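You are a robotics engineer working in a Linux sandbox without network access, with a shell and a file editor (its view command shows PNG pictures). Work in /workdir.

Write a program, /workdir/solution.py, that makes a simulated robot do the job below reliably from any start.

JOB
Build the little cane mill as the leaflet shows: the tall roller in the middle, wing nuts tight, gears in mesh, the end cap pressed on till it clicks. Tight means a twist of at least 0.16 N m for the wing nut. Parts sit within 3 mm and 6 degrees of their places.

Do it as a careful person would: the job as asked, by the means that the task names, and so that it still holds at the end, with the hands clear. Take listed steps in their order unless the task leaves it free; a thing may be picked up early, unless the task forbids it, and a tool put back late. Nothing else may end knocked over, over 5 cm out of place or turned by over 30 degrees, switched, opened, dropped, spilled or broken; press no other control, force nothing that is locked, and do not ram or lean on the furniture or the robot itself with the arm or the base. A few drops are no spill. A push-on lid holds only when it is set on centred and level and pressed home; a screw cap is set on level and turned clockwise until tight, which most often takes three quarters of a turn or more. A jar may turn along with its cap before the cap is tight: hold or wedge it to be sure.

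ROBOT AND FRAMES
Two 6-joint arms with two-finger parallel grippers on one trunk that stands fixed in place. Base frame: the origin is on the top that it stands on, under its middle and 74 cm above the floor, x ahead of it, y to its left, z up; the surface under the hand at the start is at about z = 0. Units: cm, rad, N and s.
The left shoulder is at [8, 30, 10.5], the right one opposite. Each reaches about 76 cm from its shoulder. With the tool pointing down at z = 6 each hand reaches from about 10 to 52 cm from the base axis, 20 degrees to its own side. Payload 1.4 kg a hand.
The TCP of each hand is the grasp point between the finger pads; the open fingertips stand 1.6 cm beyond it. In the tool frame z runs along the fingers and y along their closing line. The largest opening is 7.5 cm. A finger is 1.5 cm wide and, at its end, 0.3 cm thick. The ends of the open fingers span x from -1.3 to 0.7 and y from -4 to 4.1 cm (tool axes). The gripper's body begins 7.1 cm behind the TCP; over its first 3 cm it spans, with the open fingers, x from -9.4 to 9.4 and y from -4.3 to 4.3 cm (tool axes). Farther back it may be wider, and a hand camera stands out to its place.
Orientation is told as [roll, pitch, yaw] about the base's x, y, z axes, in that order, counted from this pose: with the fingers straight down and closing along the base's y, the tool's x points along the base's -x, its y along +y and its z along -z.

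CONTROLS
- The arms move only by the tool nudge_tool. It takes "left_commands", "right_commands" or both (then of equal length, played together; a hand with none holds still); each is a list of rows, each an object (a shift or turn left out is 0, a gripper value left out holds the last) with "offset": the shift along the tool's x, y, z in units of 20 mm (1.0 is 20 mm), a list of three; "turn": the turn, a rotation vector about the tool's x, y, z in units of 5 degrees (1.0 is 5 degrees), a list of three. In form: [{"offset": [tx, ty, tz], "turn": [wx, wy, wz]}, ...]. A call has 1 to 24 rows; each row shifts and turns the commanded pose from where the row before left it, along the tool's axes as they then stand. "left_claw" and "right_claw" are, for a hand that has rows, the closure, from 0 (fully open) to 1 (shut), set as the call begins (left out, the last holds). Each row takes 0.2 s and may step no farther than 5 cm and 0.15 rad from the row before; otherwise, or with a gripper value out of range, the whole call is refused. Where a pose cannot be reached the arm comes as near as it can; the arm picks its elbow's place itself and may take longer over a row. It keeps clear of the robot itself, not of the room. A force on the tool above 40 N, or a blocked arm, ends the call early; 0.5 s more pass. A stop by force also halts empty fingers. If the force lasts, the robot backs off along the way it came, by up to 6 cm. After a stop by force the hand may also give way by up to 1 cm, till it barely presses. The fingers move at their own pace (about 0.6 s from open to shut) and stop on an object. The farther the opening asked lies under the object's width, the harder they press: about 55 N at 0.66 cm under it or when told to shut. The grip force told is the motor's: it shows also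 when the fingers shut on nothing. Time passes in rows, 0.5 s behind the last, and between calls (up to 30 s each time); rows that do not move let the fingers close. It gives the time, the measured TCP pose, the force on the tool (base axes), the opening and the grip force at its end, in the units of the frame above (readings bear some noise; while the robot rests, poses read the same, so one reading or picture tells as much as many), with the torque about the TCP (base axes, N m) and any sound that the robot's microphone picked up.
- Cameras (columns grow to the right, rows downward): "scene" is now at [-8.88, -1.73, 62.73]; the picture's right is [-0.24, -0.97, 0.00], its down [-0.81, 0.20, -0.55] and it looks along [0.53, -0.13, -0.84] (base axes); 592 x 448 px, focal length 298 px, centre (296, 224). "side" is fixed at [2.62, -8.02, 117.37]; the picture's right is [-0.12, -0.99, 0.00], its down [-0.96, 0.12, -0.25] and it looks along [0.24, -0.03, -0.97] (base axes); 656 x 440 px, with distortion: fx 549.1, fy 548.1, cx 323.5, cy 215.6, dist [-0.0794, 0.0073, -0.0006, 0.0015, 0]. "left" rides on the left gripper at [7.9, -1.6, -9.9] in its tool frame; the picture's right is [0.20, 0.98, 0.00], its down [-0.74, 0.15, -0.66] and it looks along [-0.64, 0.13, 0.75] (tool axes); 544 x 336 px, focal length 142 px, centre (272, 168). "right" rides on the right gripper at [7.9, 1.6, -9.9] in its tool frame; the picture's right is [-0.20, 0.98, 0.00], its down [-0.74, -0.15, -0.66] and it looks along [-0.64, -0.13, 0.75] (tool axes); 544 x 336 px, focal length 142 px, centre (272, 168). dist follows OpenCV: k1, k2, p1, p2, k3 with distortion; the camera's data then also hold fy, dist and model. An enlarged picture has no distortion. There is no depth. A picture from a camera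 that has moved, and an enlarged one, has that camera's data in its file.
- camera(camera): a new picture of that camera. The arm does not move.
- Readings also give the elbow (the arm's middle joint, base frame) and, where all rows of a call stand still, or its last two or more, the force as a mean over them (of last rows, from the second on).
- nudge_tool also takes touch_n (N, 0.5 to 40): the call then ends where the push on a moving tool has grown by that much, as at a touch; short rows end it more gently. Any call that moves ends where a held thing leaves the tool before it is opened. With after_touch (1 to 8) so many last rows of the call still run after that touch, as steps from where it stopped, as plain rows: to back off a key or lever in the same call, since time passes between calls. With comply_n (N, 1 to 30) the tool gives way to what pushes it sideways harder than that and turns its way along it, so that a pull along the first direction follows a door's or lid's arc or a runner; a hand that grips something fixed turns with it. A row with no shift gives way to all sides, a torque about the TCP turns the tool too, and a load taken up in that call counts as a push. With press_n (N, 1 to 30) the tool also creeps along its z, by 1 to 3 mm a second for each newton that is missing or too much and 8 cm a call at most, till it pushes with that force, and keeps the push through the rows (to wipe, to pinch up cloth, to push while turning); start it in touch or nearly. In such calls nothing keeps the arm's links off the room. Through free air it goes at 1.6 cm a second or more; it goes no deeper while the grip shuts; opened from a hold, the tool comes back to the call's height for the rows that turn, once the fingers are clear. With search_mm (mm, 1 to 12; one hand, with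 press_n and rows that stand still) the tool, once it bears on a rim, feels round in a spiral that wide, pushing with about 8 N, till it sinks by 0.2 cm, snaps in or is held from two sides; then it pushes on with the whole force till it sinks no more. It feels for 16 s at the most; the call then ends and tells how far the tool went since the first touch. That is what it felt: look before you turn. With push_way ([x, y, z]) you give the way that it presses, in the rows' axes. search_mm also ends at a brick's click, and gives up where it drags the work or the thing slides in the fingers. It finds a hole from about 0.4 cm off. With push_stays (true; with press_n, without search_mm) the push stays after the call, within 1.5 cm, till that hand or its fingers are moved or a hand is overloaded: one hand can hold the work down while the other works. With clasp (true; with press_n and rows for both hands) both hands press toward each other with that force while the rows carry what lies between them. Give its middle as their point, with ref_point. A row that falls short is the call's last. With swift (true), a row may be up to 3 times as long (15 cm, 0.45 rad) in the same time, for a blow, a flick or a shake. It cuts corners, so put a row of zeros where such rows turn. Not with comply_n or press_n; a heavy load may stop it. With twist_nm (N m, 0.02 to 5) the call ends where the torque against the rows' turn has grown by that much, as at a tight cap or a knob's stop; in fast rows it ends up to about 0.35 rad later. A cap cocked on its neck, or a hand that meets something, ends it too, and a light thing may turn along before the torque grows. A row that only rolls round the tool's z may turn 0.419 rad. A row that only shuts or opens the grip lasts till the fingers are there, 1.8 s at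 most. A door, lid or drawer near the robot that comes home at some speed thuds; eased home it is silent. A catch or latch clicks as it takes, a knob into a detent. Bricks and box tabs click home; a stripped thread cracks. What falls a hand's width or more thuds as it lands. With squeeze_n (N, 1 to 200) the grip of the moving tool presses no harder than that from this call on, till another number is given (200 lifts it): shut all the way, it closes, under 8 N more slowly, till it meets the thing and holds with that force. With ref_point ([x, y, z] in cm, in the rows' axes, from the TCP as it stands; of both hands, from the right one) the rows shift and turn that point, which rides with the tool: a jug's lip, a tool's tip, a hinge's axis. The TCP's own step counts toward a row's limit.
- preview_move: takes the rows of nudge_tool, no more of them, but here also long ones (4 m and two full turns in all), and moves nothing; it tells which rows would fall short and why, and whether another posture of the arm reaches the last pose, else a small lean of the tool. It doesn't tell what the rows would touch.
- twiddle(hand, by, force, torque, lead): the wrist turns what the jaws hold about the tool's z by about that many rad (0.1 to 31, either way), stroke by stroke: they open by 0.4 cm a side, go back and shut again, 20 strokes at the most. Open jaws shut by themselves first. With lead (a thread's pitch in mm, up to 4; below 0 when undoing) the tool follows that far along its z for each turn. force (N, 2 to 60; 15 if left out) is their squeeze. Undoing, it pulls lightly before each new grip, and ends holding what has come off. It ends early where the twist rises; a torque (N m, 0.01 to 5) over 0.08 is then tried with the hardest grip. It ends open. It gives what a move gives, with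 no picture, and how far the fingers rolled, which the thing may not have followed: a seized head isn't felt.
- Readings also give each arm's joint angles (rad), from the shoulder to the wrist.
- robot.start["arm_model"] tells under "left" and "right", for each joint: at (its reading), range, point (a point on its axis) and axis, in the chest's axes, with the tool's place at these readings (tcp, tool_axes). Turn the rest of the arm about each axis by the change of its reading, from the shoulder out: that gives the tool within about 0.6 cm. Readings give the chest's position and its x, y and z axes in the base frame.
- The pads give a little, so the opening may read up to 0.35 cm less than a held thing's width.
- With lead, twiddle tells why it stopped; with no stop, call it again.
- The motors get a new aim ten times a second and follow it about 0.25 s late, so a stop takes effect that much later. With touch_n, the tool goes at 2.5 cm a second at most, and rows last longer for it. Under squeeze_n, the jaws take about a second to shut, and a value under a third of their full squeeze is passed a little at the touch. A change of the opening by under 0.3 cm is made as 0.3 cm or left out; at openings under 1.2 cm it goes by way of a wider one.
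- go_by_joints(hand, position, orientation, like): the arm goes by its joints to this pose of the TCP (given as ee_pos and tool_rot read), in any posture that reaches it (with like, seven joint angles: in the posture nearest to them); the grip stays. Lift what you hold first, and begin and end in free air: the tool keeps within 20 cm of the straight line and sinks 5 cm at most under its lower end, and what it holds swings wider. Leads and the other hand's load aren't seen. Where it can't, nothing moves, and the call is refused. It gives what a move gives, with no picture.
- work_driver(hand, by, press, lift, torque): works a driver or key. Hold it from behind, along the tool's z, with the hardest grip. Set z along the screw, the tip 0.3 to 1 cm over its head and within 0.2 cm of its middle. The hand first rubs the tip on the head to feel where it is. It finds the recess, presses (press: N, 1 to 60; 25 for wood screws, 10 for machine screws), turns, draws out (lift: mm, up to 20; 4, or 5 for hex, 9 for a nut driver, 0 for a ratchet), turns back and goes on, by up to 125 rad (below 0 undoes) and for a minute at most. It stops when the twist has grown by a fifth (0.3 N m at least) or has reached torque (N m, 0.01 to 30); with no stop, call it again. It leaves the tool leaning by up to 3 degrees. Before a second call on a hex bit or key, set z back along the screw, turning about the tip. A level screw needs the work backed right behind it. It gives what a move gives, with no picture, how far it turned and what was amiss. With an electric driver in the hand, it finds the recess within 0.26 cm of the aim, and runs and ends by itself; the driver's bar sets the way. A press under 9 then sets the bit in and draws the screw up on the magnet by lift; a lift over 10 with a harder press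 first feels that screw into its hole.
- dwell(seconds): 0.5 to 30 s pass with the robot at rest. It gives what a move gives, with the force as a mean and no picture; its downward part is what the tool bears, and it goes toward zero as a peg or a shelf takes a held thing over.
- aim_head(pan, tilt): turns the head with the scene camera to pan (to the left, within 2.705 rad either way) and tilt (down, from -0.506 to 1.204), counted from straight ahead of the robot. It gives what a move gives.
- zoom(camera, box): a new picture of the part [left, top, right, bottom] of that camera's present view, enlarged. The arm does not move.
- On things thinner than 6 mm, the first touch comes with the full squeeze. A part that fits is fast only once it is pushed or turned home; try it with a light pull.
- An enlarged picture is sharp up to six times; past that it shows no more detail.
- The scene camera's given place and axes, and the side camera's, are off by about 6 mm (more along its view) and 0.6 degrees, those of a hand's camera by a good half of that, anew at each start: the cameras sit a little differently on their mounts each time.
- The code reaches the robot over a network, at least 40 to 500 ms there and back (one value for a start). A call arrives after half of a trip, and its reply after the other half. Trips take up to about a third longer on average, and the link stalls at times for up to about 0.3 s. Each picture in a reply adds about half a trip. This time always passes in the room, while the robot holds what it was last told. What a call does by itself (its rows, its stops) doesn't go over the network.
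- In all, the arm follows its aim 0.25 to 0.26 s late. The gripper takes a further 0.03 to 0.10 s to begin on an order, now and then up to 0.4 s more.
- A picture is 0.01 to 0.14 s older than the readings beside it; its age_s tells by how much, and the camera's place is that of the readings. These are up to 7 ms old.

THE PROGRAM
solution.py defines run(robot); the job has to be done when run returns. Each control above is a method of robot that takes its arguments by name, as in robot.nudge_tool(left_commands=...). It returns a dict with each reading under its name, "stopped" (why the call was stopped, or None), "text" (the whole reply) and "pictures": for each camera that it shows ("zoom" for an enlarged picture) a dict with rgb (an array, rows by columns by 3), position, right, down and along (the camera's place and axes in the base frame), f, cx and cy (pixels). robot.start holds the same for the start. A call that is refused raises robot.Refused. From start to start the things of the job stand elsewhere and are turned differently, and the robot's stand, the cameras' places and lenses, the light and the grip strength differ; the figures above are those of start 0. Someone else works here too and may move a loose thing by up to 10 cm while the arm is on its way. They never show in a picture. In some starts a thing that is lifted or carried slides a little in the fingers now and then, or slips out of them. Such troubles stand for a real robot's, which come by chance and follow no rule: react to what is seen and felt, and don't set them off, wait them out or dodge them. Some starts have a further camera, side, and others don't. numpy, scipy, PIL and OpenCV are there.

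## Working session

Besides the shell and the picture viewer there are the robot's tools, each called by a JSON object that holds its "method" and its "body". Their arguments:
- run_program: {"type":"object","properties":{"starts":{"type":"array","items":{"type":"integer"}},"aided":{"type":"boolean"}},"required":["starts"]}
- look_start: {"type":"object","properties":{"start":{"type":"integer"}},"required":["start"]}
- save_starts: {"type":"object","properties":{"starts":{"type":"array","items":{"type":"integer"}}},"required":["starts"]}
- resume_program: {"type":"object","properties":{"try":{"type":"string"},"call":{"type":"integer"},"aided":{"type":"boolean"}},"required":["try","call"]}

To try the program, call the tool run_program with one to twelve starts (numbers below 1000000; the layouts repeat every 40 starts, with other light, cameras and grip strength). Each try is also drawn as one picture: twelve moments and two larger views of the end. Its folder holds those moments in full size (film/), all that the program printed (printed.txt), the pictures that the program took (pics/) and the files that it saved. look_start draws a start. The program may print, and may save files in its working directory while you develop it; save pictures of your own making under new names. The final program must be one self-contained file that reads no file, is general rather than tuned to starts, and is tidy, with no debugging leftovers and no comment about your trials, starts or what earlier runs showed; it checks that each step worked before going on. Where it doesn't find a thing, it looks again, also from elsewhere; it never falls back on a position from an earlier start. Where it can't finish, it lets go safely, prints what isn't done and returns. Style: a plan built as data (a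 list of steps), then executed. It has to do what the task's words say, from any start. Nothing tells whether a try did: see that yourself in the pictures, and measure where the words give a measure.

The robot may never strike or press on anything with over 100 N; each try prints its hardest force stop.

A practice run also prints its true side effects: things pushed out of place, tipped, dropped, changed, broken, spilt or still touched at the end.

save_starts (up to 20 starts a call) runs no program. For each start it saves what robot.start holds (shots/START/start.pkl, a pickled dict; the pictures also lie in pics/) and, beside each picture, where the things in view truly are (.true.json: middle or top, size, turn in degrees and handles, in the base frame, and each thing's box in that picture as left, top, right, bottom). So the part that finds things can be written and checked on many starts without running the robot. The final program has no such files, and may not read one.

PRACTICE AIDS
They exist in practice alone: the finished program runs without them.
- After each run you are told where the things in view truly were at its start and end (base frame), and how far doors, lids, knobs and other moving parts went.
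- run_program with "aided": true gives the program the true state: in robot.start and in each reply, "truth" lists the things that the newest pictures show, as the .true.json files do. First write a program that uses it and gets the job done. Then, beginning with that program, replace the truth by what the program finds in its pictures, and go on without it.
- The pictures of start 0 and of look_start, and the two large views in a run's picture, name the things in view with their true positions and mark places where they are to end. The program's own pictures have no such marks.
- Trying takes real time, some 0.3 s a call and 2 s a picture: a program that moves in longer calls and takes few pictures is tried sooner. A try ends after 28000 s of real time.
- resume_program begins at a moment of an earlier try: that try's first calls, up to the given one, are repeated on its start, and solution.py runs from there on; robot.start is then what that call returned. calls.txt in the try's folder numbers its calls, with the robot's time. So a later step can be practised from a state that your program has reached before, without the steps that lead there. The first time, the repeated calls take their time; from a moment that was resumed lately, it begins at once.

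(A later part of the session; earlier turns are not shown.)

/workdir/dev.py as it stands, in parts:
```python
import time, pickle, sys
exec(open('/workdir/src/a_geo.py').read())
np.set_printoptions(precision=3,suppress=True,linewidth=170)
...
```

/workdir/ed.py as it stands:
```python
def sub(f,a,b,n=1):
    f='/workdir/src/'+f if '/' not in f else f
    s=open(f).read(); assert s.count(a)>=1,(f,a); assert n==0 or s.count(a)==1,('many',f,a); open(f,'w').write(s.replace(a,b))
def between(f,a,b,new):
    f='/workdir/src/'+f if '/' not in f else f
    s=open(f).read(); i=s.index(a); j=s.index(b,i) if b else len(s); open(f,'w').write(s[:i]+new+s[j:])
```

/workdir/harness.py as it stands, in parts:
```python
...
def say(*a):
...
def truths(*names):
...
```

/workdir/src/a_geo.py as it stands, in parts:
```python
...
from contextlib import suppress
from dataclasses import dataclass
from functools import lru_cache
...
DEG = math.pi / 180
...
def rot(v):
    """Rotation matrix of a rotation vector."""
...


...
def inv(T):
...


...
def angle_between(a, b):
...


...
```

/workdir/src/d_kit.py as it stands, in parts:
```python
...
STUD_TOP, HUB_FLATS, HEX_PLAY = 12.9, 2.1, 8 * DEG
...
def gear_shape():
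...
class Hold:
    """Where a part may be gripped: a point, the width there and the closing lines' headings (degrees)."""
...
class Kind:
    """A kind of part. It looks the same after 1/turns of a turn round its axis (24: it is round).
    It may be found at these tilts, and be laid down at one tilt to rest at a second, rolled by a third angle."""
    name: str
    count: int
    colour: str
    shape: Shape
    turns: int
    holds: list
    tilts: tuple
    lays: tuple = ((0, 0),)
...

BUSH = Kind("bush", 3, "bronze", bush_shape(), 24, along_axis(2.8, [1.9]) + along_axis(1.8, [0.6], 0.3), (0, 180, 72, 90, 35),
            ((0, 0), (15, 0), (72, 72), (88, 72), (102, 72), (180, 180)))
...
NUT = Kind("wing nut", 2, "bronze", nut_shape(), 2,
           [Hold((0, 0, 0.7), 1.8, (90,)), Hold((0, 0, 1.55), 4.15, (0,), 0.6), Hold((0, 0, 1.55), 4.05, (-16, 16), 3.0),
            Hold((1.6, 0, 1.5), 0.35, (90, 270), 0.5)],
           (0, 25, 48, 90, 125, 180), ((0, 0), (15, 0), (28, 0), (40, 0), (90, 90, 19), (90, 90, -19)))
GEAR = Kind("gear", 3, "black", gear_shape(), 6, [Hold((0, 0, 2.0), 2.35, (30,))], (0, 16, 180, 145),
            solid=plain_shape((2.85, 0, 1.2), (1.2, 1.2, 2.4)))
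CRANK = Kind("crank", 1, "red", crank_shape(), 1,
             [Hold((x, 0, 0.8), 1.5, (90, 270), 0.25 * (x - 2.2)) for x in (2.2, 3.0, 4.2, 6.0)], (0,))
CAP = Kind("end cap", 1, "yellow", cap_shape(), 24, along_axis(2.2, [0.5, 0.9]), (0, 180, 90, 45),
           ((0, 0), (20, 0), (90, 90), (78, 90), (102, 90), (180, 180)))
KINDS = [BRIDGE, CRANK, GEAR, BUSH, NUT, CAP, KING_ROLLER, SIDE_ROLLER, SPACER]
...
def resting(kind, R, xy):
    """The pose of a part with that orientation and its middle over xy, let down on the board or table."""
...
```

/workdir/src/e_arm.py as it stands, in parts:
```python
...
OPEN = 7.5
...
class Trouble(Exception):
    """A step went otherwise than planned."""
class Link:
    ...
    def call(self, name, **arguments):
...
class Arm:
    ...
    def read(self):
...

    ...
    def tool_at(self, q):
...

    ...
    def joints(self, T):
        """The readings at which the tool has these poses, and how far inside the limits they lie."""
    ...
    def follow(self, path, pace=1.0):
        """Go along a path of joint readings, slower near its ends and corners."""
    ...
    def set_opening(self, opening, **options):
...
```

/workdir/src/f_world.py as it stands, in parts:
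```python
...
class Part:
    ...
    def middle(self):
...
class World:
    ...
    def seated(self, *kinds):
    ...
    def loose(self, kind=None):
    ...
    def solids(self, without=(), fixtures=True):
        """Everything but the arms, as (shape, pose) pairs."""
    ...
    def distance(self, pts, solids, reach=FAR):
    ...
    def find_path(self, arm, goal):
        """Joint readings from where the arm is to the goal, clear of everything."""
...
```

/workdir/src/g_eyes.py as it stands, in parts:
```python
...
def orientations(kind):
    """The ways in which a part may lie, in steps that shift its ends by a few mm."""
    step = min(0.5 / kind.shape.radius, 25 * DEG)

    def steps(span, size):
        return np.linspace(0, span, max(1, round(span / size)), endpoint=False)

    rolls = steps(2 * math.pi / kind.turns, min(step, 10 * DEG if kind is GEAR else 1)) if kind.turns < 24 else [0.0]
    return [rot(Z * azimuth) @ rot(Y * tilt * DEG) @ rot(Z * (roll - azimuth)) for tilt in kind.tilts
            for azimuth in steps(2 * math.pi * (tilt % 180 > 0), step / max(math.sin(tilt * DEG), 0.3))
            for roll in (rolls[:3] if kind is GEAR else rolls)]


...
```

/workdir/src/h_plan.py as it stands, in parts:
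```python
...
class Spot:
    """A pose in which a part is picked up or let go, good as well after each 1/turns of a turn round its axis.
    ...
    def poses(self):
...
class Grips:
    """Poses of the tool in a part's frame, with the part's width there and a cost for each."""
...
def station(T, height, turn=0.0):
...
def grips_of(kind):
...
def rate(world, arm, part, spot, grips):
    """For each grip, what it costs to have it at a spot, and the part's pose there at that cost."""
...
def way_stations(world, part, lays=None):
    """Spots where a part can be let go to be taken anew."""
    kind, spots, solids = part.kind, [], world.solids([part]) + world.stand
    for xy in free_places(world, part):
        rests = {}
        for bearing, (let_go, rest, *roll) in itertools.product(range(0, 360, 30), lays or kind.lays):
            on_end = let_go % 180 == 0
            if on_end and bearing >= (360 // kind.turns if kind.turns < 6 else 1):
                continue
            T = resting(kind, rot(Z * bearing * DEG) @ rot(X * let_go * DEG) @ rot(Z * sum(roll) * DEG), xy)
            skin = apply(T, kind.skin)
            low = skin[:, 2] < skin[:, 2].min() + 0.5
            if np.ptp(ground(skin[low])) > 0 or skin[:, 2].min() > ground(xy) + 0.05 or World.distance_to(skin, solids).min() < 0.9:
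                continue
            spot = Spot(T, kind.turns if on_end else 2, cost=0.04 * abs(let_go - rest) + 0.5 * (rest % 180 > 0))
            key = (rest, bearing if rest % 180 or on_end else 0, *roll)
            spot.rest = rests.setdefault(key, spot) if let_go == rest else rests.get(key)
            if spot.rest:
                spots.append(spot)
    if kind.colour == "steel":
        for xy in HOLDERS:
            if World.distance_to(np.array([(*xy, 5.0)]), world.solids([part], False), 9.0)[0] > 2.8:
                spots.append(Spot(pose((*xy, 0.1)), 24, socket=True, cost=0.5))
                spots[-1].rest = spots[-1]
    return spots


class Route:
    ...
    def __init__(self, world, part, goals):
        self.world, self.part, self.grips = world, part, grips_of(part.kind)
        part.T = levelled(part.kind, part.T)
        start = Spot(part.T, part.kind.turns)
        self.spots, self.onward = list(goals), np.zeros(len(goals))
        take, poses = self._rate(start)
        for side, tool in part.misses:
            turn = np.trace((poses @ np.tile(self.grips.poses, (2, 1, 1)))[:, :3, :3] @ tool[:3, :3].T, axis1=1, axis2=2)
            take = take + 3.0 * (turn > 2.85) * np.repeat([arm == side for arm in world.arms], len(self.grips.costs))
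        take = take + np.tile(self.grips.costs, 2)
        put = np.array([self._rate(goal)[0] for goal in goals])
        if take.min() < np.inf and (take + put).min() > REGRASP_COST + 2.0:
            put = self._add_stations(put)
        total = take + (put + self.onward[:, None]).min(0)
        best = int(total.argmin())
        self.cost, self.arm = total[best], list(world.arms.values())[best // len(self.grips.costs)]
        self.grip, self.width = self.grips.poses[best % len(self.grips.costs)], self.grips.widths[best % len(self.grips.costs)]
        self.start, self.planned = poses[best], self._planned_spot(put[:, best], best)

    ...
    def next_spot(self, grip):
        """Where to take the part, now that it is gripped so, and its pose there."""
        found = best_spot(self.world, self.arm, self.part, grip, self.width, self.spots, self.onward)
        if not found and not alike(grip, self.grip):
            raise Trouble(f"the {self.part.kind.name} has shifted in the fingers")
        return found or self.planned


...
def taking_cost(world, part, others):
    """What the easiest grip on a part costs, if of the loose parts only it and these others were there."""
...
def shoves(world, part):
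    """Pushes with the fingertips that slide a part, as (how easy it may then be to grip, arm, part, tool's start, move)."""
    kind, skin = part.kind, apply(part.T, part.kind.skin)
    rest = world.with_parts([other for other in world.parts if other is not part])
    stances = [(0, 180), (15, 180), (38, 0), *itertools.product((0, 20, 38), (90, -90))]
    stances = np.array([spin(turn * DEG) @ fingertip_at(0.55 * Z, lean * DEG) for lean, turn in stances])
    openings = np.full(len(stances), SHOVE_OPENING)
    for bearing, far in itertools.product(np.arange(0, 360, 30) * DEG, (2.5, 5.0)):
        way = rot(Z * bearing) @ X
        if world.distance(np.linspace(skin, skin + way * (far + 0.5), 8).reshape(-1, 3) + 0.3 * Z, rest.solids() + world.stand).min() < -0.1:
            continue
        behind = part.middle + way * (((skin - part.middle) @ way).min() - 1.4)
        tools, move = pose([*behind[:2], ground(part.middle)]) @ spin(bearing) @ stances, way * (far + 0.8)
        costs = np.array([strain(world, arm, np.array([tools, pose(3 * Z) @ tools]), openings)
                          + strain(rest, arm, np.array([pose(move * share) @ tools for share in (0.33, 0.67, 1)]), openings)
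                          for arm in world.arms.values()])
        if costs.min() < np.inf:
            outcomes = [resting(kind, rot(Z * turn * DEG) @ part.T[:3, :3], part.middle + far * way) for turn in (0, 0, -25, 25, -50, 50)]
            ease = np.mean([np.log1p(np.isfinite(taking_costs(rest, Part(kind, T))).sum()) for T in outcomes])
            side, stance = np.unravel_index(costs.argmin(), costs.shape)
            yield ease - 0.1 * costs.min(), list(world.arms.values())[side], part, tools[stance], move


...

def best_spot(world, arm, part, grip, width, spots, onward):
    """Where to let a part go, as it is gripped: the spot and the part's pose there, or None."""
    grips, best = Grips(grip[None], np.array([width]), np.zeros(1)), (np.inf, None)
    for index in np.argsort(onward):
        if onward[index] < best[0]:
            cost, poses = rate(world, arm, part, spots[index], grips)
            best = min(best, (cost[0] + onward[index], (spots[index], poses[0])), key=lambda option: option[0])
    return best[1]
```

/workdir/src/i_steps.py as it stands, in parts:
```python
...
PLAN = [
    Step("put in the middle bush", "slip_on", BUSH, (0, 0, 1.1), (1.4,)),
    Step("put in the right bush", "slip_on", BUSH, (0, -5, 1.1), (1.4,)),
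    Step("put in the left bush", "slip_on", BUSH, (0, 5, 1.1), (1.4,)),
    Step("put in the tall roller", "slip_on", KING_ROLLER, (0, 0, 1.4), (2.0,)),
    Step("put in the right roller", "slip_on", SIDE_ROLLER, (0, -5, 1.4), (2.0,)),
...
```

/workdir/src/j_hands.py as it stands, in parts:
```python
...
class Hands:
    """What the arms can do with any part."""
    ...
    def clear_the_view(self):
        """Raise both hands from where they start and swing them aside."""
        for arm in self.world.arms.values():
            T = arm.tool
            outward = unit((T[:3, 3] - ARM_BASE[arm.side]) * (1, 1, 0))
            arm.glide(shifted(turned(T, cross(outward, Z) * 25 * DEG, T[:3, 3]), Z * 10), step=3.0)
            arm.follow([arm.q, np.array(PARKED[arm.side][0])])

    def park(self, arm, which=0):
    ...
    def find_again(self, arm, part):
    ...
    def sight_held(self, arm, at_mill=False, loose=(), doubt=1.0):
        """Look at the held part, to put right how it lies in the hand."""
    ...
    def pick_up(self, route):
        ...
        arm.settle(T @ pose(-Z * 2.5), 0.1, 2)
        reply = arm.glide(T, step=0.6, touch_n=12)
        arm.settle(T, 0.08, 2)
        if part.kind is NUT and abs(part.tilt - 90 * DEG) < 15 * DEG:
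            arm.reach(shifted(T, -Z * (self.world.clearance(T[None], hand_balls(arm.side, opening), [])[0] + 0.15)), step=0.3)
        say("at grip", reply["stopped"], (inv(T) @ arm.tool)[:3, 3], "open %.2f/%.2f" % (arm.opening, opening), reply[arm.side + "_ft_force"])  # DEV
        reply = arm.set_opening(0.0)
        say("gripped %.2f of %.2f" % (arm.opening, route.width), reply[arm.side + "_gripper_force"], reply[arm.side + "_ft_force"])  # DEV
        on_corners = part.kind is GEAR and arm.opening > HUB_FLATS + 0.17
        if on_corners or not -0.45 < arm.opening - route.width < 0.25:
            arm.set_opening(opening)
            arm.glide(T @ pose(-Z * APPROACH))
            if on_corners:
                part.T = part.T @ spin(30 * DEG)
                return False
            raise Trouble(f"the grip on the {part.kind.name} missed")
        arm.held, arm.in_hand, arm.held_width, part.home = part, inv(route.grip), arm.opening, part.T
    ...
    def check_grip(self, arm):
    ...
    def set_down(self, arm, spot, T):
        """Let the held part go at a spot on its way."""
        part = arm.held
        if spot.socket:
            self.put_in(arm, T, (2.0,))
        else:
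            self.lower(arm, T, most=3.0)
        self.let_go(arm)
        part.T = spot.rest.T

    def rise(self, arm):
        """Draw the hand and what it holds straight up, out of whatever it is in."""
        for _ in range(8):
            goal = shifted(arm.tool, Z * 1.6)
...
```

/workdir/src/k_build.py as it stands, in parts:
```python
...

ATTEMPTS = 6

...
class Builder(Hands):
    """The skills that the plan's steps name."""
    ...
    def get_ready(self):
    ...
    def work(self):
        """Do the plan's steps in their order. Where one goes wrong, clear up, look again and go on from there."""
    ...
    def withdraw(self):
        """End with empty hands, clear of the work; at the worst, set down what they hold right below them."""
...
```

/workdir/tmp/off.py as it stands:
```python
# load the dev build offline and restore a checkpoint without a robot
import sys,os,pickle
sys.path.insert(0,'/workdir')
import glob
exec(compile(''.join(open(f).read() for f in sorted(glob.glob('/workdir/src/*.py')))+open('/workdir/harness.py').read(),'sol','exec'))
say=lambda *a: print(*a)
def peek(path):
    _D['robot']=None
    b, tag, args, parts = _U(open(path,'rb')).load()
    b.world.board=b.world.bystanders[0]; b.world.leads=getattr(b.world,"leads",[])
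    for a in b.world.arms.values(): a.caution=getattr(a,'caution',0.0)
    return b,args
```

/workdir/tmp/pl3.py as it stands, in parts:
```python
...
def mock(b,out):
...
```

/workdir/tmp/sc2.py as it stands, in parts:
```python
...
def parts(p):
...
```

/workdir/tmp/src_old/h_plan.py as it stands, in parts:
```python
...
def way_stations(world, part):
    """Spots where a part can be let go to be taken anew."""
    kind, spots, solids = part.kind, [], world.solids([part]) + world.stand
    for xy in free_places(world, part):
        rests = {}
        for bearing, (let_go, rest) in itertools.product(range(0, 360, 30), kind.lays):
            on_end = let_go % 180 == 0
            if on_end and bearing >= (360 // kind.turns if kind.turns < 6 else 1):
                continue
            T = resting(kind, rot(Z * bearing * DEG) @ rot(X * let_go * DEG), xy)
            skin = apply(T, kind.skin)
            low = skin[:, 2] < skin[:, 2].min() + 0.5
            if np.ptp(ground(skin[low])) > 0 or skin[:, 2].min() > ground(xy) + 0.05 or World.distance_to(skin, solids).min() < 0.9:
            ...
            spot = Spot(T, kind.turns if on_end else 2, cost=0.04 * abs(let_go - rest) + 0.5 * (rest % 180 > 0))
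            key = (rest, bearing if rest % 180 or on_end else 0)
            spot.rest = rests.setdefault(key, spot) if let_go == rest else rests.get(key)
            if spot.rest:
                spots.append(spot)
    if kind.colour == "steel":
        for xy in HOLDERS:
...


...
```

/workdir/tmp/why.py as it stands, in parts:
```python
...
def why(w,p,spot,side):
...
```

```bash
cd /workdir && p(){ echo "== $1"; awk -v a=$2 -v b=$3 '$1+0>=a && $1+0<=b' runs/$1/log.txt | grep "held\|gripped\|lifted\|at grip\|TROUB" | cut -c1-200; awk -v a=$2 -v b=$3 '$1+0>=a && $1+0<=b && /nudge/{printf "%s:%s ", $1,$2}' runs/$1/calls.txt; echo; }; p 042_start126 730 756; p 044_start166 868 896; p 044_start175 1020 1040; p 051_start215 757 766; p 051_start206 833 862; p 051_start213 708 730; head -3 runs/051_start215/calls.txt
```

```text
== 042_start126
 733 2601 at grip None [-0.01 -0.04  0.15] open 5.69/5.80 [0.9, -0.1, 0.9]
 734 2611 gripped 3.96 of 4.05 58.2 [2.0, 1.1, 0.5]
 735 2616 lifted [0.5, 0.6, -1.2] 3.96 [0.08 0.09 3.05] [ 0.06  0.22 -0.08 -0.22 -0.28  0.11]
 738 2619 held wing nut [0.44 0.  ] [0.44 0.42 0.48] [378, 177, 382] place [-0.04  0.06 -0.12] [0.03 1.95 0.41] tool [-0.02 -0.03 -0.02] 0.4
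 744 2631 held wing nut [0.5  0.49] [0.55 0.41 0.   0.  ] [363, 181, 0, 0] place [ 0.05 -0.03 -0.08] [-0.95 -0.9  -1.73] tool [-0.09 -0.11 -0.06] 0.5
 751 2640 held wing nut [0.47 0.5 ] [0.51 0.39 0.   0.  ] [367, 183, 0, 0] place [ 0.  0. -0.] [-0.15  0.04  0.21] tool [0.05 0.05 0.  ] 0.2
 754 2658    down 3 [-0.33  0.88 -0.62] [ 2.59  0.72 -0.23] [0.6, 0.3, -0.2] stopped in row 2 (left hand): the held thing left the tool; the commanded pose is now the measured one
 754 2658 TROUBLE the wing nut slipped out of the fingers 
730:1344.2 731:1346.2 732:1347.2 733:1348.3 734:1350.1 735:1352.4 739:1360.2 740:1362.3 745:1366.6 746:1367.7 747:1368.8 752:1373.3 753:1374.8 754:1376.6 755:1377.9 756:1383.7 
== 044_start166
 870 2729 at grip None [-0.08 -0.1   0.45] open 5.69/5.80 [-0.6, 1.1, -0.2]
 871 2738 gripped 4.00 of 4.05 58.8 [1.5, -1.1, 0.7]
 872 2744 lifted [-0.2, -0.3, -3.5] 3.99 [-0.1  -0.01  2.98] [-0.05  0.14  0.37 -0.33  0.04  0.1 ]
 875 2747 held wing nut [0.48 0.  ] [0.48 0.45 0.46] [351, 309, 336] place [-0.21  0.05 -0.26] [ 0.16 -0.58 -1.78] tool [ 0.1  -0.09  0.13] 0.4
 881 2763 held wing nut [0.42 0.  ] [0.42 0.   0.28] [373, 0, 308] place [-0.07  0.02  0.1 ] [ 0.59 -0.11  4.91] tool [-0.18  0.02 -0.12] 0.2
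 885 2769 held wing nut [0.42 0.49] [0.43 0.4  0.   0.54] [366, 183, 0, 249] place [ 0.09 -0.02 -0.15] [-1.02  0.62 -3.71] tool [-0.12 -0.13 -0.14] 0.3
 890 2778 held wing nut [0.38 0.5 ] [0.39 0.38 0.   0.53] [351, 175, 0, 256] place [ 0.04 -0.01 -0.04] [ 0.49 -0.25 -0.03] tool [0.01 0.03 0.03] 0.1
868:1539.1 869:1540.2 870:1541.5 871:1543.4 872:1545.7 876:1554.0 877:1556.1 878:1557.3 886:1563.5 891:1568.2 892:1569.5 893:1571.0 894:1574.4 895:1575.6 896:1577.1 
== 044_start175
1021 2669 at grip None [0.17 0.04 0.32] open 5.81/5.80 [-0.7, 0.8, 0.8]
1022 2671 gripped 3.98 of 4.05 54.2 [-0.1, 1.9, 2.5]
1023 2673 lifted [0.0, 0.3, -2.8] 3.98 [0.01 0.27 3.04] [ 0.56 -0.05  0.42 -0.8  -0.16  0.59]
1027 2677 held wing nut [0.48 0.  ] [0.48 0.47 0.  ] [369, 20, 0] place [-0.24  0.05 -0.39] [ 2.14 -1.42 -1.05] tool [-0.05 -0.03 -0.01] 0.0
1033 2693 held wing nut [0.63 0.  ] [0.63 0.   0.6 ] [369, 0, 106] place [ 0.04 -0.   -0.03] [-0.45 -0.48 -0.74] tool [ 0.13 -0.04  0.04] 0.1
1020:1565.3 1021:1566.6 1022:1568.3 1023:1570.5 1024:1571.5 1028:1579.3 1029:1583.5 1030:1584.5 1034:1587.4 1035:1589.0 1036:1590.2 1037:1591.6 1038:1592.8 1039:1594.2 1040:1595.6 
== 051_start215
 758 1821 at grip None [0.05 0.02 0.35] open 5.84/5.80 [1.8, 1.3, 1.0]
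 759 1823 gripped 3.96 of 4.05 54.4 [-1.7, -0.6, 4.6]
 760 1825 lifted [0.5, -0.8, -1.8] 3.96 [0.12 0.07 3.12] [-0.15  0.    0.11 -0.46 -0.04 -0.15]
 763 1827 held wing nut [0.48 0.  ] [0.48 0.54 0.  ] [366, 19, 0] place [-0.15  0.03 -0.45] [-0.22 -0.66 -0.86] tool [ 0.01 -0.02  0.01] 0.0
 765 1840 TROUBLE the right arm fell short of its way (stopped in row 4 (right hand): the held thing left the tool; the commanded pose is now the measured one) 
757:941.7 758:942.7 759:943.9 760:945.9 764:953.2 765:954.5 766:955.5 
== 051_start206
 835 2627 at grip None [-0.02  0.02  0.52] open 5.74/5.80 [1.2, -3.4, 0.2]
 836 2629 gripped 3.98 of 4.05 56.6 [-1.5, 1.9, 7.2]
 837 2634 lifted [-0.5, -1.0, -0.4] 3.98 [-0.25  0.34  2.44] [ 0.18  0.32  1.22 -0.52  1.08 -0.02]
 841 2638 held wing nut [0.5 0. ] [0.5 0.  0. ] [384, 0, 0] place [ 0.15 -0.07 -0.36] [-6.23  8.56 -0.86] tool [0. 0. 0.] 0.0
 847 2661 held wing nut [0.52 0.  ] [0.52 0.35 0.56] [388, 37, 9] place [ 0.05  0.   -0.08] [-0.65 -0.26 -0.78] tool [0.   0.04 0.11] 0.1
 851 2665 held wing nut [0.5  0.55] [0.52 0.48 0.18 0.  ] [389, 195, 18, 0] place [ 0.02  0.01 -0.03] [-0.22  0.23  1.29] tool [-0.   -0.08  0.11] 0.3
 858 2674 held wing nut [0.51 0.43] [0.52 0.48 0.16 0.  ] [375, 188, 11, 0] place [ 0. -0. -0.] [0.14 0.04 0.09] tool [-0.06  0.04 -0.03] 0.2
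833:1302.0 834:1302.9 835:1304.5 836:1306.1 837:1308.2 838:1309.3 842:1316.8 843:1321.8 844:1322.7 852:1326.9 853:1327.9 854:1328.8 859:1331.9 860:1333.2 861:1334.4 862:1337.5 
== 051_start213
 709 2137 at grip None [-0.09  0.07  0.52] open 5.77/5.80 [0.1, 0.7, 0.0]
 710 2139 gripped 3.95 of 4.05 56.8 [-0.5, 2.6, -0.2]
 711 2142 lifted [-0.2, 0.4, -0.5] 3.95 [0.05 0.01 3.  ] [ 0.1   0.09  0.4  -0.61 -0.04  0.01]
 714 2145 held wing nut [0.44 0.  ] [0.44 0.   0.  ] [366, 0, 0] place [-0.04 -0.03 -0.41] [-0.87  0.52  0.09] tool [0. 0. 0.] 0.0
 720 2167 held wing nut [0.42 0.  ] [0.42 0.   0.  ] [367, 0, 0] place [ 0.04  0.01 -0.05] [-0.45  0.04  2.37] tool [ 0. -0. -0.] 0.0
708:1075.2 709:1076.4 710:1078.0 711:1080.3 715:1088.4 716:1094.0 717:1096.0 721:1099.0 722:1100.6 723:1101.9 724:1103.3 725:1104.5 726:1105.8 727:1107.4 728:1109.7 729:1113.4 
1 1.4 s nudge_tool
2 5.5 s nudge_tool
3 6.9 s nudge_tool
```

```bash
cd /workdir && export OMP_NUM_THREADS=1 OPENBLAS_NUM_THREADS=1; cat tmp/pl3.py; cat > tmp/w1.py <<'E'
exec(open('tmp/why.py').read().split("if __name__")[0])
b,_=peek('runs/051_start215/ck/0881.pkl'); w=b.world
print([(p.kind.name,p.middle.round(1)) for p in w.loose()])
p=w.loose(NUT)[0]; print(p.T)
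for side in w.arms: why(w,p,Spot(p.T,2),side)
print(taking_cost(w,p,[]), taking_cost(w,p,w.loose(CRANK)))
E
python3 tmp/w1.py; ls tmp/worlds | wc -l
```

```text
# plan all steps offline on stored worlds: files as arguments
exec(open('tmp/off.py').read())
say=checkpoint=lambda *a:None
class Done(Exception): pass
def lean(T): return '%.0f%s'%(angle_between(T[:3,2],-Z)/DEG,'b' if T[2,0]<0 else 't')
def mock(b,out):
    w=b.world
    def pick_up(route):
        arm,p=route.arm,route.part; p.T=route.start; arm.held,arm.in_hand,arm.held_width=p,inv(route.grip),route.width; p.home=p.T
        out.append('%s:%s%.1f t%.0f w%.1f %s'%(p.kind.name,arm.side[0],route.cost,p.tilt/DEG,route.width,lean(route.start@route.grip))); b.worst=max(b.worst,route.cost); return True
    def set_down(arm,spot,T): arm.held.T=spot.rest.T; arm.held=None; out.append('>%s%s%s'%(lean(T@inv(arm.in_hand)),'H' if spot.socket else '',spot.rest.T[:2,3].round(0)))
    def put_in(arm,seat,*a,**k):
        out.append('>'+lean(seat@inv(arm.in_hand))); arm.held.T=arm.held.seat=b.seat_of(b.step); arm.held=None; raise Done
    b.pick_up,b.set_down,b.put_in=pick_up,set_down,put_in
    def shove(parts):
        options = [o for part in parts if part.kind.shape.radius < 4.5 for o in shoves(w, part)]
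        if not options: raise Trouble('no shove')
        e, arm, part, start, move = max(options, key=lambda o: o[0]); out.append('SHOVE %s %s e%.1f %s of %d'%(arm.side[0], move.round(1), e, lean(start), len(options)))
        part.T = resting(part.kind, part.T[:3,:3], part.middle + move - 0.8*unit(move))
    b.shove=shove
    for n in ('travel','sight_held','check_grip','rise','park'): setattr(b,n,lambda *a,**k:None)
    b.eyes.find_turn=lambda part,shape,period: 0.0 if part.kind is GEAR else 0.4
def plan(f):
    b,_=peek(f); w=b.world; out=[]; mock(b,out); t=time.time(); lines=[]
    for step in PLAN:
        b.step=step; b.worst=0; del out[:]
        if step.skill=='tighten': continue
        if not w.loose(step.kind): w.parts.append(Part(step.kind,b.seat_of(step),b.seat_of(step))); continue
        try: getattr(b,step.skill)(step)
        except Done: pass
        except Trouble as e:
            p=w.loose(step.kind)[0]; out.append('FAIL %s %s'%(e,[(q.middle.round(1),round(q.tilt/DEG)) for q in w.loose(step.kind)])); p.T=p.seat=b.seat_of(step); b.worst=99
            for a in w.arms.values(): a.held=None
        if b.worst>4.5 or len(out)>2: lines.append('   '+step.name+': '+' '.join(out))
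    print(f,inv(w.stand[0][1])[:2,3].round(0),'%.0fs'%(time.time()-t),*lines,sep='\n' if 0 else ' \n'[:1]) if not lines else print(f,inv(w.stand[0][1])[:2,3].round(0),'%.0fs\n'%(time.time()-t)+'\n'.join(lines),flush=True)
if __name__=='__main__':
    for f in sys.argv[1:]: plan(f)
[('crank', array([  4. , -28.6,   3.5])), ('end cap', array([ -8.8, -37.3,   0.8])), ('gear', array([ 12.3, -46.6,   0.7])), ('gear', array([  3.4, -45.2,   0.9])), ('gear', array([ 14. , -20. ,   1.2])), ('wing nut', array([  6.4, -29.2,   0.9]))]
[[  0.87   0.47  -0.1    6.55]
 [  0.48  -0.88  -0.   -29.19]
 [ -0.09  -0.05  -0.99   1.95]
 [  0.     0.     0.     1.  ]]
    left ik 0 {}
    right ik 271 {0.35: (26, 34, 84), 1.8: (74, 2, 84), 4.05: (99, 4, 83), 4.15: (72, 5, 82)}
    right ground 27 {1.8: (27, 2, 49)}
    right crank[  4. -29.   4.] 16 {1.8: (16, 2, 24)}
0.42119930092992547 0.7159873640994063
18
```

```bash
cd /workdir && export OMP_NUM_THREADS=1 OPENBLAS_NUM_THREADS=1; cp -r src /tmp/src_051 && cat > tmp/e1.py <<'E'
import sys; sys.path.insert(0,'/workdir')
from ed import *
sub('src/d_kit.py','''Hold((0, 0, 1.55), 4.05, (-16, 16), 3.0),
            Hold((1.6, 0, 1.5), 0.35, (90, 270), 0.5)],
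           (0, 25, 48, 90, 125, 180), ((0, 0), (15, 0), (28, 0), (40, 0), (90, 90, 19), (90, 90, -19)))
GEAR = Kind("gear", 3, "black", gear_shape(), 6, [Hold((0, 0, 2.0), 2.35, (30,))], (0, 16, 180, 145),
            solid=''','''Hold((0, 0, 1.55), 4.05, (-16, 16), SHAKY),
            Hold((1.6, 0, 1.5), 0.35, (90, 270), 0.5)],
           (0, 25, 48, 90, 125, 180), ((0, 0), (15, 0), (28, 0), (40, 0), (90, 90, 19), (90, 90, -19), (125, 125), (155, 125),
                                       (48, 48, 90), (75, 48, 90)))
GEAR = Kind("gear", 3, "black", gear_shape(), 6, [Hold((0, 0, 2.0), 2.35, (30,)), Hold((0, 0, 0.6), 5.55, (15, 45), SHAKY)],
            (0, 16, 180, 145), ((0, 0), *((*lay, roll) for lay in ((25, 0), (50, 0), (90, 90)) for roll in (15, -15))),
            solid=''')
sub('src/d_kit.py','''for x in (2.2, 3.0, 4.2, 6.0)], (0,))''','''for x in (2.2, 3.0, 4.2, 6.0)]
             + [Hold((13.3, 0, z), 2.2, (0, 180), SHAKY) for z in (4.0, 5.5)],
             (0,), ((0, 0), (12, 0), (12, 0, 180), (90, 90), (90, 90, 180)))''')
sub('src/d_kit.py','''BUSH = Kind("bush"''','''SHAKY = 6.0
BUSH = Kind("bush"''')
sub('src/d_kit.py','''    It may be found at these tilts, and be laid down at one tilt to rest at a second, rolled by a third angle."""''',
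'''    It may be found at these tilts or as it rests after a lay: let go at one tilt, it comes to a second, rolled by a third angle."""''')
sub('src/h_plan.py','''            spot = Spot(T, kind.turns if on_end else 2, cost=0.04 * abs(let_go - rest) + 0.5 * (rest % 180 > 0))
            key = (rest, bearing if rest % 180 or on_end else 0, *roll)
''','''            spot = Spot(T, kind.turns if on_end or kind.turns < 24 else 2, cost=0.04 * abs(let_go - rest) + 0.5 * (rest % 180 > 0))
            key = (rest, bearing, sum(roll)) if rest % 180 or on_end else (rest, 0, 0)
''')
sub('src/h_plan.py','''        if world.distance(np.linspace(skin, skin + way * (far + 0.5), 8).reshape(-1, 3) + 0.3 * Z, rest.solids() + world.stand).min() < -0.1:
            continue
''','''        gaps = [world.distance(at + 0.3 * Z, rest.solids() + world.stand).min() for at in np.linspace(skin, skin + way * (far + 0.5), 8)]
        if min(gaps) < min(gaps[0], 0) - 0.1:
            continue
''')
sub('src/g_eyes.py','''    return [rot(Z * azimuth) @ rot(Y * tilt * DEG) @ rot(Z * (roll - azimuth)) for tilt in kind.tilts
            for azimuth in steps(2 * math.pi * (tilt % 180 > 0), step / max(math.sin(tilt * DEG), 0.3))
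            for roll in (rolls[:3] if kind is GEAR else rolls)]
''','''    tilted = [rot(Z * azimuth) @ rot(Y * tilt * DEG) @ rot(Z * (roll - azimuth)) for tilt in kind.tilts
              for azimuth in steps(2 * math.pi * (tilt % 180 > 0), step / max(math.sin(tilt * DEG), 0.3))
              for roll in (rolls[:3] if kind is GEAR else rolls)]
    return tilted + [rot(Z * azimuth) @ rot(X * rest * DEG) @ rot(Z * sum(roll) * DEG)
                     for _, rest, *roll in kind.lays if rest not in kind.tilts for azimuth in steps(2 * math.pi, step)]
''')
sub('src/j_hands.py','''part.kind is GEAR and arm.opening > HUB_FLATS + 0.17''','''part.kind is GEAR and HUB_FLATS + 0.17 < arm.opening < 3.0''')
sub('src/j_hands.py','''        part.T = spot.rest.T

''','''        part.T = spot.rest.T
        if spot.rest is not spot and part.kind.turns < 24:
            self.find_again(arm, part)

''')
sub('src/k_build.py','''        for arm in self.world.arms.values():
            if not arm.held and arm.opening''','''        for arm in self.world.arms.values():
            if arm.held:
                with suppress(Trouble):
                    self.check_grip(arm)
            if not arm.held and arm.opening''')
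sub('src/k_build.py','ATTEMPTS = 6','ATTEMPTS = 8')
E
python3 tmp/e1.py && cat > tmp/w2.py <<'E'
exec(open('tmp/pl3.py').read().split("if __name__")[0])
def trial(f,kind,R,xy,step):
    b,_=peek(f); w=b.world; out=[]; mock(b,out); t=time.time(); b.step=step; b.worst=0
    ps=w.loose(kind)
    for p in ps[1:]: w.parts.remove(p)
    if R is not None: ps[0].T=resting(kind,R,xy)
    try: getattr(b,step.skill)(step)
    except Done: pass
    except Trouble as e: out.append('FAIL %s'%e)
    print('%.0fs'%(time.time()-t),' '.join(out),flush=True)
if __name__=='__main__':
    for k in KINDS: print(k.name,len(grips_of(k).costs),len(orientations(k)))
    trial('runs/051_start215/ck/0881.pkl',NUT,None,None,PLAN[11])
    f='runs/051_start213/ck/'+sys.argv[1]
    for tilt in (0,180,145,90): trial(f,GEAR,rot(Z*1.0)@rot(X*tilt*DEG)@rot(Z*15*DEG),(0,-30),PLAN[13])
E
grep "CK step" runs/051_start213/log.txt | tail -9
```

```text
 697 2066 CK step start the left wing nut
 740 2229 CK step start the left wing nut
 770 2265 CK step start the left wing nut
 814 2361 CK step tighten the left wing nut
 877 2815 CK step put on the middle gear
 938 2964 CK step mesh the right gear
1002 3104 CK step mesh the left gear
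1052 3234 CK step put on the crank
1102 3404 CK step press on the end cap
```

```bash
cd /workdir && export OMP_NUM_THREADS=1 OPENBLAS_NUM_THREADS=1; cat > tmp/w3.py <<'E'
exec(open('tmp/w2.py').read().split("if __name__")[0])
f='runs/051_start213/ck/1052.pkl'
for az in (0,70,150,260):
  for roll in (0,180): trial(f,CRANK,rot(Z*az*DEG)@rot(X*90*DEG)@rot(Z*roll*DEG),(0,-30),PLAN[16])
E
(timeout 550 python3 tmp/w2.py 0877.pkl > tmp/o2.txt 2>&1 &  timeout 550 python3 tmp/w3.py > tmp/o3.txt 2>&1; wait); cat tmp/o2.txt tmp/o3.txt
```

```text
bridge 798 80
crank 1555 324
gear 41 250
bush 167 74
wing nut 951 1520
end cap 288 39
king roller 596 309
side roller 570 253
spacer 418 51
92s SHOVE r [-0.  -3.3  0. ] e2.1 20b of 2 FAIL no shove
0s gear:r1.7 t0 w2.4 20b >20b
34s SHOVE r [-2.9 -5.   0. ] e1.5 0t of 10 SHOVE r [-1.7 -2.9  0. ] e1.4 0t of 1 FAIL no shove
58s SHOVE r [-1.7 -2.9  0. ] e1.2 0t of 6 SHOVE r [-1.7 -2.9  0. ] e1.1 0t of 3 SHOVE r [-1.7 -2.9  0. ] e1.0 0t of 2 SHOVE r [-0.  -3.3  0. ] e0.3 38b of 1 FAIL no shove
1s SHOVE r [-1.7 -2.9  0. ] e-0.1 0t of 5 SHOVE r [-1.7 -2.9  0. ] e-0.1 0t of 6 SHOVE r [2.9 1.6 0. ] e-0.1 0t of 5 SHOVE r [-1.7 -2.9  0. ] e-0.1 0t of 2 FAIL no shove
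Traceback (most recent call last):
  File "/workdir/tmp/w3.py", line 1, in <module>
    exec(open('tmp/w2.py').read().split("if __name__")[0])
    ~~~~^^^^^^^^^^^^^^^^^^^^^^^^^^^^^^^^^^^^^^^^^^^^^^^^^^
  File "<string>", line 1
    exec(open('tmp/pl3.py').read().split("
                                         ^
SyntaxError: unterminated string literal (detected at line 1)
```

```bash
cd /workdir && export OMP_NUM_THREADS=1 OPENBLAS_NUM_THREADS=1; pgrep -af python | head; diff -r /tmp/src_051 src | grep -c '^>' ; sed -i 's/Hold((0, 0, 0.6), 5.55, (15, 45), SHAKY)/Hold((0, 0, 0.6), 5.6, (15, 45), SHAKY)/' src/d_kit.py
cat > tmp/tr.py <<'E'
exec(open('tmp/pl3.py').read().rsplit("if __name__",1)[0])
def trial(f,kind,R,xy,step):
    b,_=peek(f); w=b.world; out=[]; mock(b,out); t=time.time(); b.step=step; b.worst=0
    ps=w.loose(kind)
    for p in ps[1:]: w.parts.remove(p)
    if R is not None: ps[0].T=resting(kind,R,xy)
    try: getattr(b,step.skill)(step)
    except Done: pass
    except Trouble as e: out.append('FAIL %s'%e)
    print('%.0fs'%(time.time()-t),' '.join(out),flush=True)
E
cat > tmp/w1.py <<'E'
exec(open('tmp/tr.py').read())
b,_=peek('runs/051_start215/ck/0881.pkl'); w=b.world
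p=w.loose(NUT)[0]; g=grips_of(NUT); arm=w.arms['right']
take,_=rate(w,arm,p,Spot(p.T,2),g); ok=np.flatnonzero(take<np.inf)
print([(g.widths[i], round(angle_between(g.poses[i][:3,2],Z)/DEG)) for i in ok])
sub=Grips(g.poses[ok],g.widths[ok],g.costs[ok])
for lay in [[(48,48,90),(75,48,90)],[(125,125),(155,125)],[(48,48,90),(100,48,90)],[(48,48,90),(120,48,90)],[(125,125),(155,125,180)]]:
    sp=[s for s in way_stations(w,p,lay) if s.rest is not s]
    print(lay,len(sp),sum(rate(w,arm,p,s,sub)[0].min()<np.inf for s in sp))
E
python3 tmp/w1.py
```

```text
26
[(np.float64(1.8), 5), (np.float64(1.8), 30), (np.float64(1.8), 25), (np.float64(1.8), 25), (np.float64(1.8), 20), (np.float64(1.8), 20), (np.float64(1.8), 20), (np.float64(1.8), 15), (np.float64(1.8), 15), (np.float64(1.8), 15), (np.float64(1.8), 10), (np.float64(1.8), 10), (np.float64(1.8), 10), (np.float64(1.8), 5), (np.float64(1.8), 5), (np.float64(1.8), 5)]
[(48, 48, 90), (75, 48, 90)] 108 0
[(125, 125), (155, 125)] 108 64
[(48, 48, 90), (100, 48, 90)] 108 0
[(48, 48, 90), (120, 48, 90)] 108 17
[(125, 125), (155, 125, 180)] 0 0
```

```bash
cd /workdir && export OMP_NUM_THREADS=1 OPENBLAS_NUM_THREADS=1; cat > tmp/e2.py <<'E'
import sys; sys.path.insert(0,'/workdir')
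from ed import *
sub('src/h_plan.py','''            key = (rest, bearing, sum(roll)) if rest % 180 or on_end else (rest, 0, 0)
            spot.rest = rests.setdefault(key, spot) if let_go == rest else rests.get(key)
''','''            key = (rest, bearing if rest % 180 or on_end else 0)
            if let_go == rest:
                rests[key] = spot
            spot.rest = rests.get(key)
''')
sub('src/d_kit.py','''(90, 90, 19), (90, 90, -19), (125, 125), (155, 125),
                                       (48, 48, 90), (75, 48, 90)))''','''(90, 90, 19), (85, 90), (100, 90),
                                       (125, 125), (155, 125), (48, 48, 90), (75, 48, 90)))''')
E
python3 tmp/e2.py
cat > tmp/w2.py <<'E'
exec(open('tmp/tr.py').read())
trial('runs/051_start215/ck/0881.pkl',NUT,None,None,PLAN[11])
for tilt in (0,180,145,90): trial('runs/051_start213/ck/0877.pkl',GEAR,rot(Z*1.0)@rot(X*tilt*DEG)@rot(Z*15*DEG),(0,-30),PLAN[13])
E
cat > tmp/w3.py <<'E'
exec(open('tmp/tr.py').read())
f='runs/051_start213/ck/1052.pkl'
for az in (0,70,150,260):
  for roll in (0,180): trial(f,CRANK,rot(Z*az*DEG)@rot(X*90*DEG)@rot(Z*roll*DEG),(0,-30),PLAN[16])
E
(timeout 550 python3 tmp/w2.py > tmp/o2.txt 2>&1 &  timeout 550 python3 tmp/w3.py > tmp/o3.txt 2>&1; wait); cat tmp/o2.txt tmp/o3.txt
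```

```text
162s wing nut:r32.0 t174 w1.8 3t >25b[-16. -43.] wing nut:r23.3 t125 w4.2 0b >40b[-9. 19.] wing nut:l15.1 t90 w4.0 25t >65b
1s gear:r1.7 t0 w2.4 20b >20b
47s gear:r18.1 t180 w5.6 45b >45t[ -9. -31.] gear:r5.6 t90 w2.4 42t >50b
92s gear:r19.0 t145 w5.6 19t >50b[ -7. -29.] gear:r6.2 t90 w2.4 42t >50b
45s gear:r14.8 t90 w5.6 15b >55b[ -8. -30.] gear:r1.7 t0 w2.4 20b >20b
15s crank:r17.6 t90 w2.2 5t >73b[-7. 24.] crank:r2.8 t0 w1.5 20b >20b
12s crank:r15.2 t90 w2.2 10t >68b[ -9. -24.] crank:r2.8 t0 w1.5 20b >20b
11s crank:r15.9 t90 w2.2 10t >68b[-7. 24.] crank:r2.8 t0 w1.5 20b >20b
10s crank:r17.9 t90 w2.2 5t >73b[ -9. -24.] crank:r2.8 t0 w1.5 20b >20b
12s crank:r14.8 t90 w2.2 15t >63b[-7. 24.] crank:r2.8 t0 w1.5 20b >20b
13s crank:r14.6 t90 w2.2 30t >60b[ -8. -23.] crank:r2.8 t0 w1.5 20b >20b
13s crank:r14.5 t90 w2.2 45b >45t[-8. 17.] crank:r2.8 t0 w1.5 20b >20b
13s crank:r14.4 t90 w2.2 30b >60t[ -8. -23.] crank:r2.8 t0 w1.5 20b >20b
```

```bash
cd /workdir && for d in runs/044_* runs/051_*; do awk -v d=$(basename $d) '/ route /{ if (show) print "        next:", substr($0,1,110); show=0; if ($0 ~ /w 1.10/) {print d, substr($0,1,130); show=1} } /TROUBLE/{ if (show) print "      ", $0}' $d/log.txt; done | cut -c1-170 | head -50
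```

```text
044_start166  362 1184 route put in the right roller right 6.2 [19.5  31.3   5.95] tilt 0 w 1.10 lean 50 [ 0.    0.4  10.43]
        next:  415 1280 route put in the left roller left 2.5 [ 9.19 42.8   5.91] tilt 0 w 4.65 lean 30 [0.   0.56 7.09]
044_start171  475 1122 route put in the right roller left 4.6 [18.64 36.92  5.87] tilt 0 w 1.10 lean 40 [ 0.    0.17 11.  ]
        497 1168 TROUBLE the side roller has shifted in the fingers 
        497 1168 TROUBLE the left arm doesn't reach there 
        497 1169 TROUBLE the left arm doesn't reach there 
        497 1169 TROUBLE the left arm doesn't reach there 
        497 1169 TROUBLE the left arm doesn't reach there 
        497 1169 TROUBLE the left arm doesn't reach there 
044_start173  363  947 route put in the right roller right 7.6 [12.92 43.62  5.87] tilt 0 w 1.10 lean 60 [ 0.    0.37 10.36]
        next:  409 1048 route put in the left roller left 8.3 [19.2  38.26  2.34] tilt 90 w 4.65 lean 41 [0.   1.19 8.34]
044_start175  505 1175 route put in the right roller left 4.5 [14.06 29.01  5.95] tilt 0 w 1.10 lean 40 [ 0.    0.17 11.  ]
        next:  566 1276 route put in the left roller left 1.7 [ 4.29 38.58  5.91] tilt 0 w 4.65 lean 20 [0.   0.46 8.28]
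044_start183  421 1136 route put in the right roller left 4.3 [14.01 29.01  6.02] tilt 0 w 1.10 lean 40 [ 0.    0.17 11.  ]
        next:  469 1215 route put in the left roller left 1.6 [ 9.03 37.42  5.88] tilt 0 w 4.65 lean 20 [0.   0.46 8.28]
```

```bash
cd /workdir && export OMP_NUM_THREADS=1 OPENBLAS_NUM_THREADS=1; cat > tmp/e3.py <<'E'
import sys; sys.path.insert(0,'/workdir')
from ed import *
sub('src/h_plan.py','''        self.grip, self.width = self.grips.poses[best % len(self.grips.costs)], self.grips.widths[best % len(self.grips.costs)]
''','''        self.grip, self.width, self.grip_cost = (column[best % len(column)] for column in astuple(self.grips))
''')
sub('src/h_plan.py','''self.part, grip, self.width, self.spots, self.onward)''','''self.part, grip, self.width, self.spots, self.onward, self.grip_cost)''')
sub('src/h_plan.py','''def best_spot(world, arm, part, grip, width, spots, onward):''','''def best_spot(world, arm, part, grip, width, spots, onward, grip_cost=0.0):''')
sub('src/h_plan.py','''np.array([width]), np.zeros(1))''','''np.array([width]), np.array([grip_cost]))''')
sub('src/a_geo.py','from dataclasses import dataclass','from dataclasses import astuple, dataclass')
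E
python3 tmp/e3.py; head -22 src/a_geo.py
cat > exp/drops.py <<'E'
# practice: open the fingers on purpose once for some kinds, part of the way, to exercise the recovery
_DROPS = [['wing nut', 'gear', 'gear', 'crank', 'end cap'], ['spacer', 'gear', 'crank', 'end cap'], ['bridge', 'wing nut', 'gear', 'crank'], ['side roller', 'wing nut', 'crank', 'end cap']]
def inject(b, todo, seed):
    rng, carry, last = np.random.default_rng(seed), Hands.carry, [None]
    def dropping(self, route):
        arm, name = route.arm, route.part.kind.name
        if name not in todo or last[0] == (name, len(self.world.seated())): return carry(self, route)
        todo.remove(name); last[0] = (name, len(self.world.seated()))
        self.sight_held(arm)
        spot, T = route.next_spot(inv(arm.in_hand))
        for other in self.world.arms.values():
            if other is not arm: self.park(other)
        path = np.array(self.world.find_path(arm, arm.joints(station(T, *spot.way[-1]) @ inv(arm.in_hand))[0]))
        done = np.r_[0, np.cumsum(np.linalg.norm(np.diff(arm.tool_at(path)[:, :3, 3], axis=0), axis=1))]
        far = rng.uniform(0.15, 0.6) * done[-1]; i = np.searchsorted(done, far)
        arm.follow(list(path[:i]) + [path[i - 1] + (path[i] - path[i - 1]) * (far - done[i - 1]) / (done[i] - done[i - 1])], 0.7)
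        say('INJECT', name, (arm.tool @ arm.in_hand)[:3, 3])
        arm.set_opening(min(arm.opening + 1.5, OPEN)); self.link.call('dwell', seconds=2.0); arm.set_opening(0.0)
        say('LANDED', truths(name.split()[-1]))
        raise Trouble('practice drop')
    Hands.carry = dropping
def experiment(robot):
    start = int(os.getcwd().rsplit('start', 1)[1])
    b = Builder(robot); b.get_ready()
    inject(b, list(_DROPS[{247: 0, 248: 1, 250: 2, 252: 3, 254: 0, 256: 1, 257: 2, 245: 3}.get(start, 0)]), start)
    try: b.work(); print('built')
    except Exception: say('GAVE UP', traceback.format_exc()); print('not built')
    b.withdraw()
E
cat > tmp/w2.py <<'E'
exec(open('tmp/tr.py').read())
trial('runs/051_start213/ck/0697.pkl',NUT,None,None,PLAN[11])
trial('runs/051_start234/ck/'+sys.argv[1],NUT,None,None,PLAN[9])
E
cat > tmp/w3.py <<'E'
exec(open('tmp/tr.py').read())
trial('runs/044_start166/ck/'+sys.argv[1],NUT,None,None,PLAN[11])
trial('runs/051_start215/ck/0713.pkl',NUT,None,None,PLAN[11])
E
grep "CK step start" runs/051_start234/log.txt runs/044_start166/log.txt runs/051_start215/log.txt | cut -c1-90 | head -20
```

```text
import copy
import itertools
import math
import re
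from contextlib import suppress
from dataclasses import astuple, dataclass
from functools import lru_cache

import cv2
import numpy as np
from scipy import ndimage, optimize, spatial
from scipy.spatial.transform import Rotation

# ---------------------------------------------------------------- rigid motions (cm, rad)

X, Y, Z = np.eye(3)
DEG = math.pi / 180
TOOL_DOWN = np.diag([-1.0, 1.0, -1.0])


def unit(v):
    v = np.asarray(v, float)
runs/051_start234/log.txt: 609 1398 CK step start the right wing nut
runs/051_start234/log.txt: 623 1478 CK step start the right wing nut
runs/051_start234/log.txt: 655 1508 CK step start the right wing nut
runs/051_start234/log.txt: 779 2181 CK step start the left wing nut
runs/044_start166/log.txt: 646 1835 CK step start the right wing nut
runs/044_start166/log.txt: 779 2413 CK step start the left wing nut
runs/044_start166/log.txt: 793 2444 CK step start the left wing nut
runs/044_start166/log.txt: 821 2475 CK step start the left wing nut
runs/044_start166/log.txt: 907 2841 CK step start the left wing nut
runs/044_start166/log.txt:1053 3229 CK step start the left wing nut
runs/044_start166/log.txt:1053 3229 CK step start the left wing nut
runs/044_start166/log.txt:1199 3562 CK step start the left wing nut
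runs/044_start166/log.txt:1199 3564 CK step start the left wing nut
runs/044_start166/log.txt:1214 3583 CK step start the left wing nut
runs/044_start166/log.txt:1214 3584 CK step start the left wing nut
runs/044_start166/log.txt:1228 3597 CK step start the left wing nut
runs/051_start215/log.txt: 612 1170 CK step start the right wing nut
runs/051_start215/log.txt: 713 1676 CK step start the left wing nut
runs/051_start215/log.txt: 765 1840 CK step start the left wing nut
runs/051_start215/log.txt: 769 1848 CK step start the left wing nut
```

```bash
cd /workdir && export OMP_NUM_THREADS=1 OPENBLAS_NUM_THREADS=1; (timeout 550 python3 tmp/w2.py 0609.pkl > tmp/o2.txt 2>&1 &  timeout 550 python3 tmp/w3.py 0821.pkl > tmp/o3.txt 2>&1; wait); cat tmp/o2.txt tmp/o3.txt
```

```text
55s wing nut:r15.3 t95 w4.0 15t >53b[-8. 30.] wing nut:r1.9 t0 w4.2 20b >20b
3s SHOVE l [-0.  -3.3  0. ] e0.6 38b of 1 FAIL no shove
105s wing nut:r23.7 t126 w4.2 1t >40b[-7. 29.] wing nut:l14.8 t90 w4.0 25t >51b[-8. 20.] wing nut:r1.9 t0 w4.2 20b >20b
52s SHOVE r [0.  3.3 0. ] e1.8 0t of 6 wing nut:r15.9 t90 w4.0 15b >37t[-6. 20.] wing nut:r2.2 t0 w4.2 20b >20b
```

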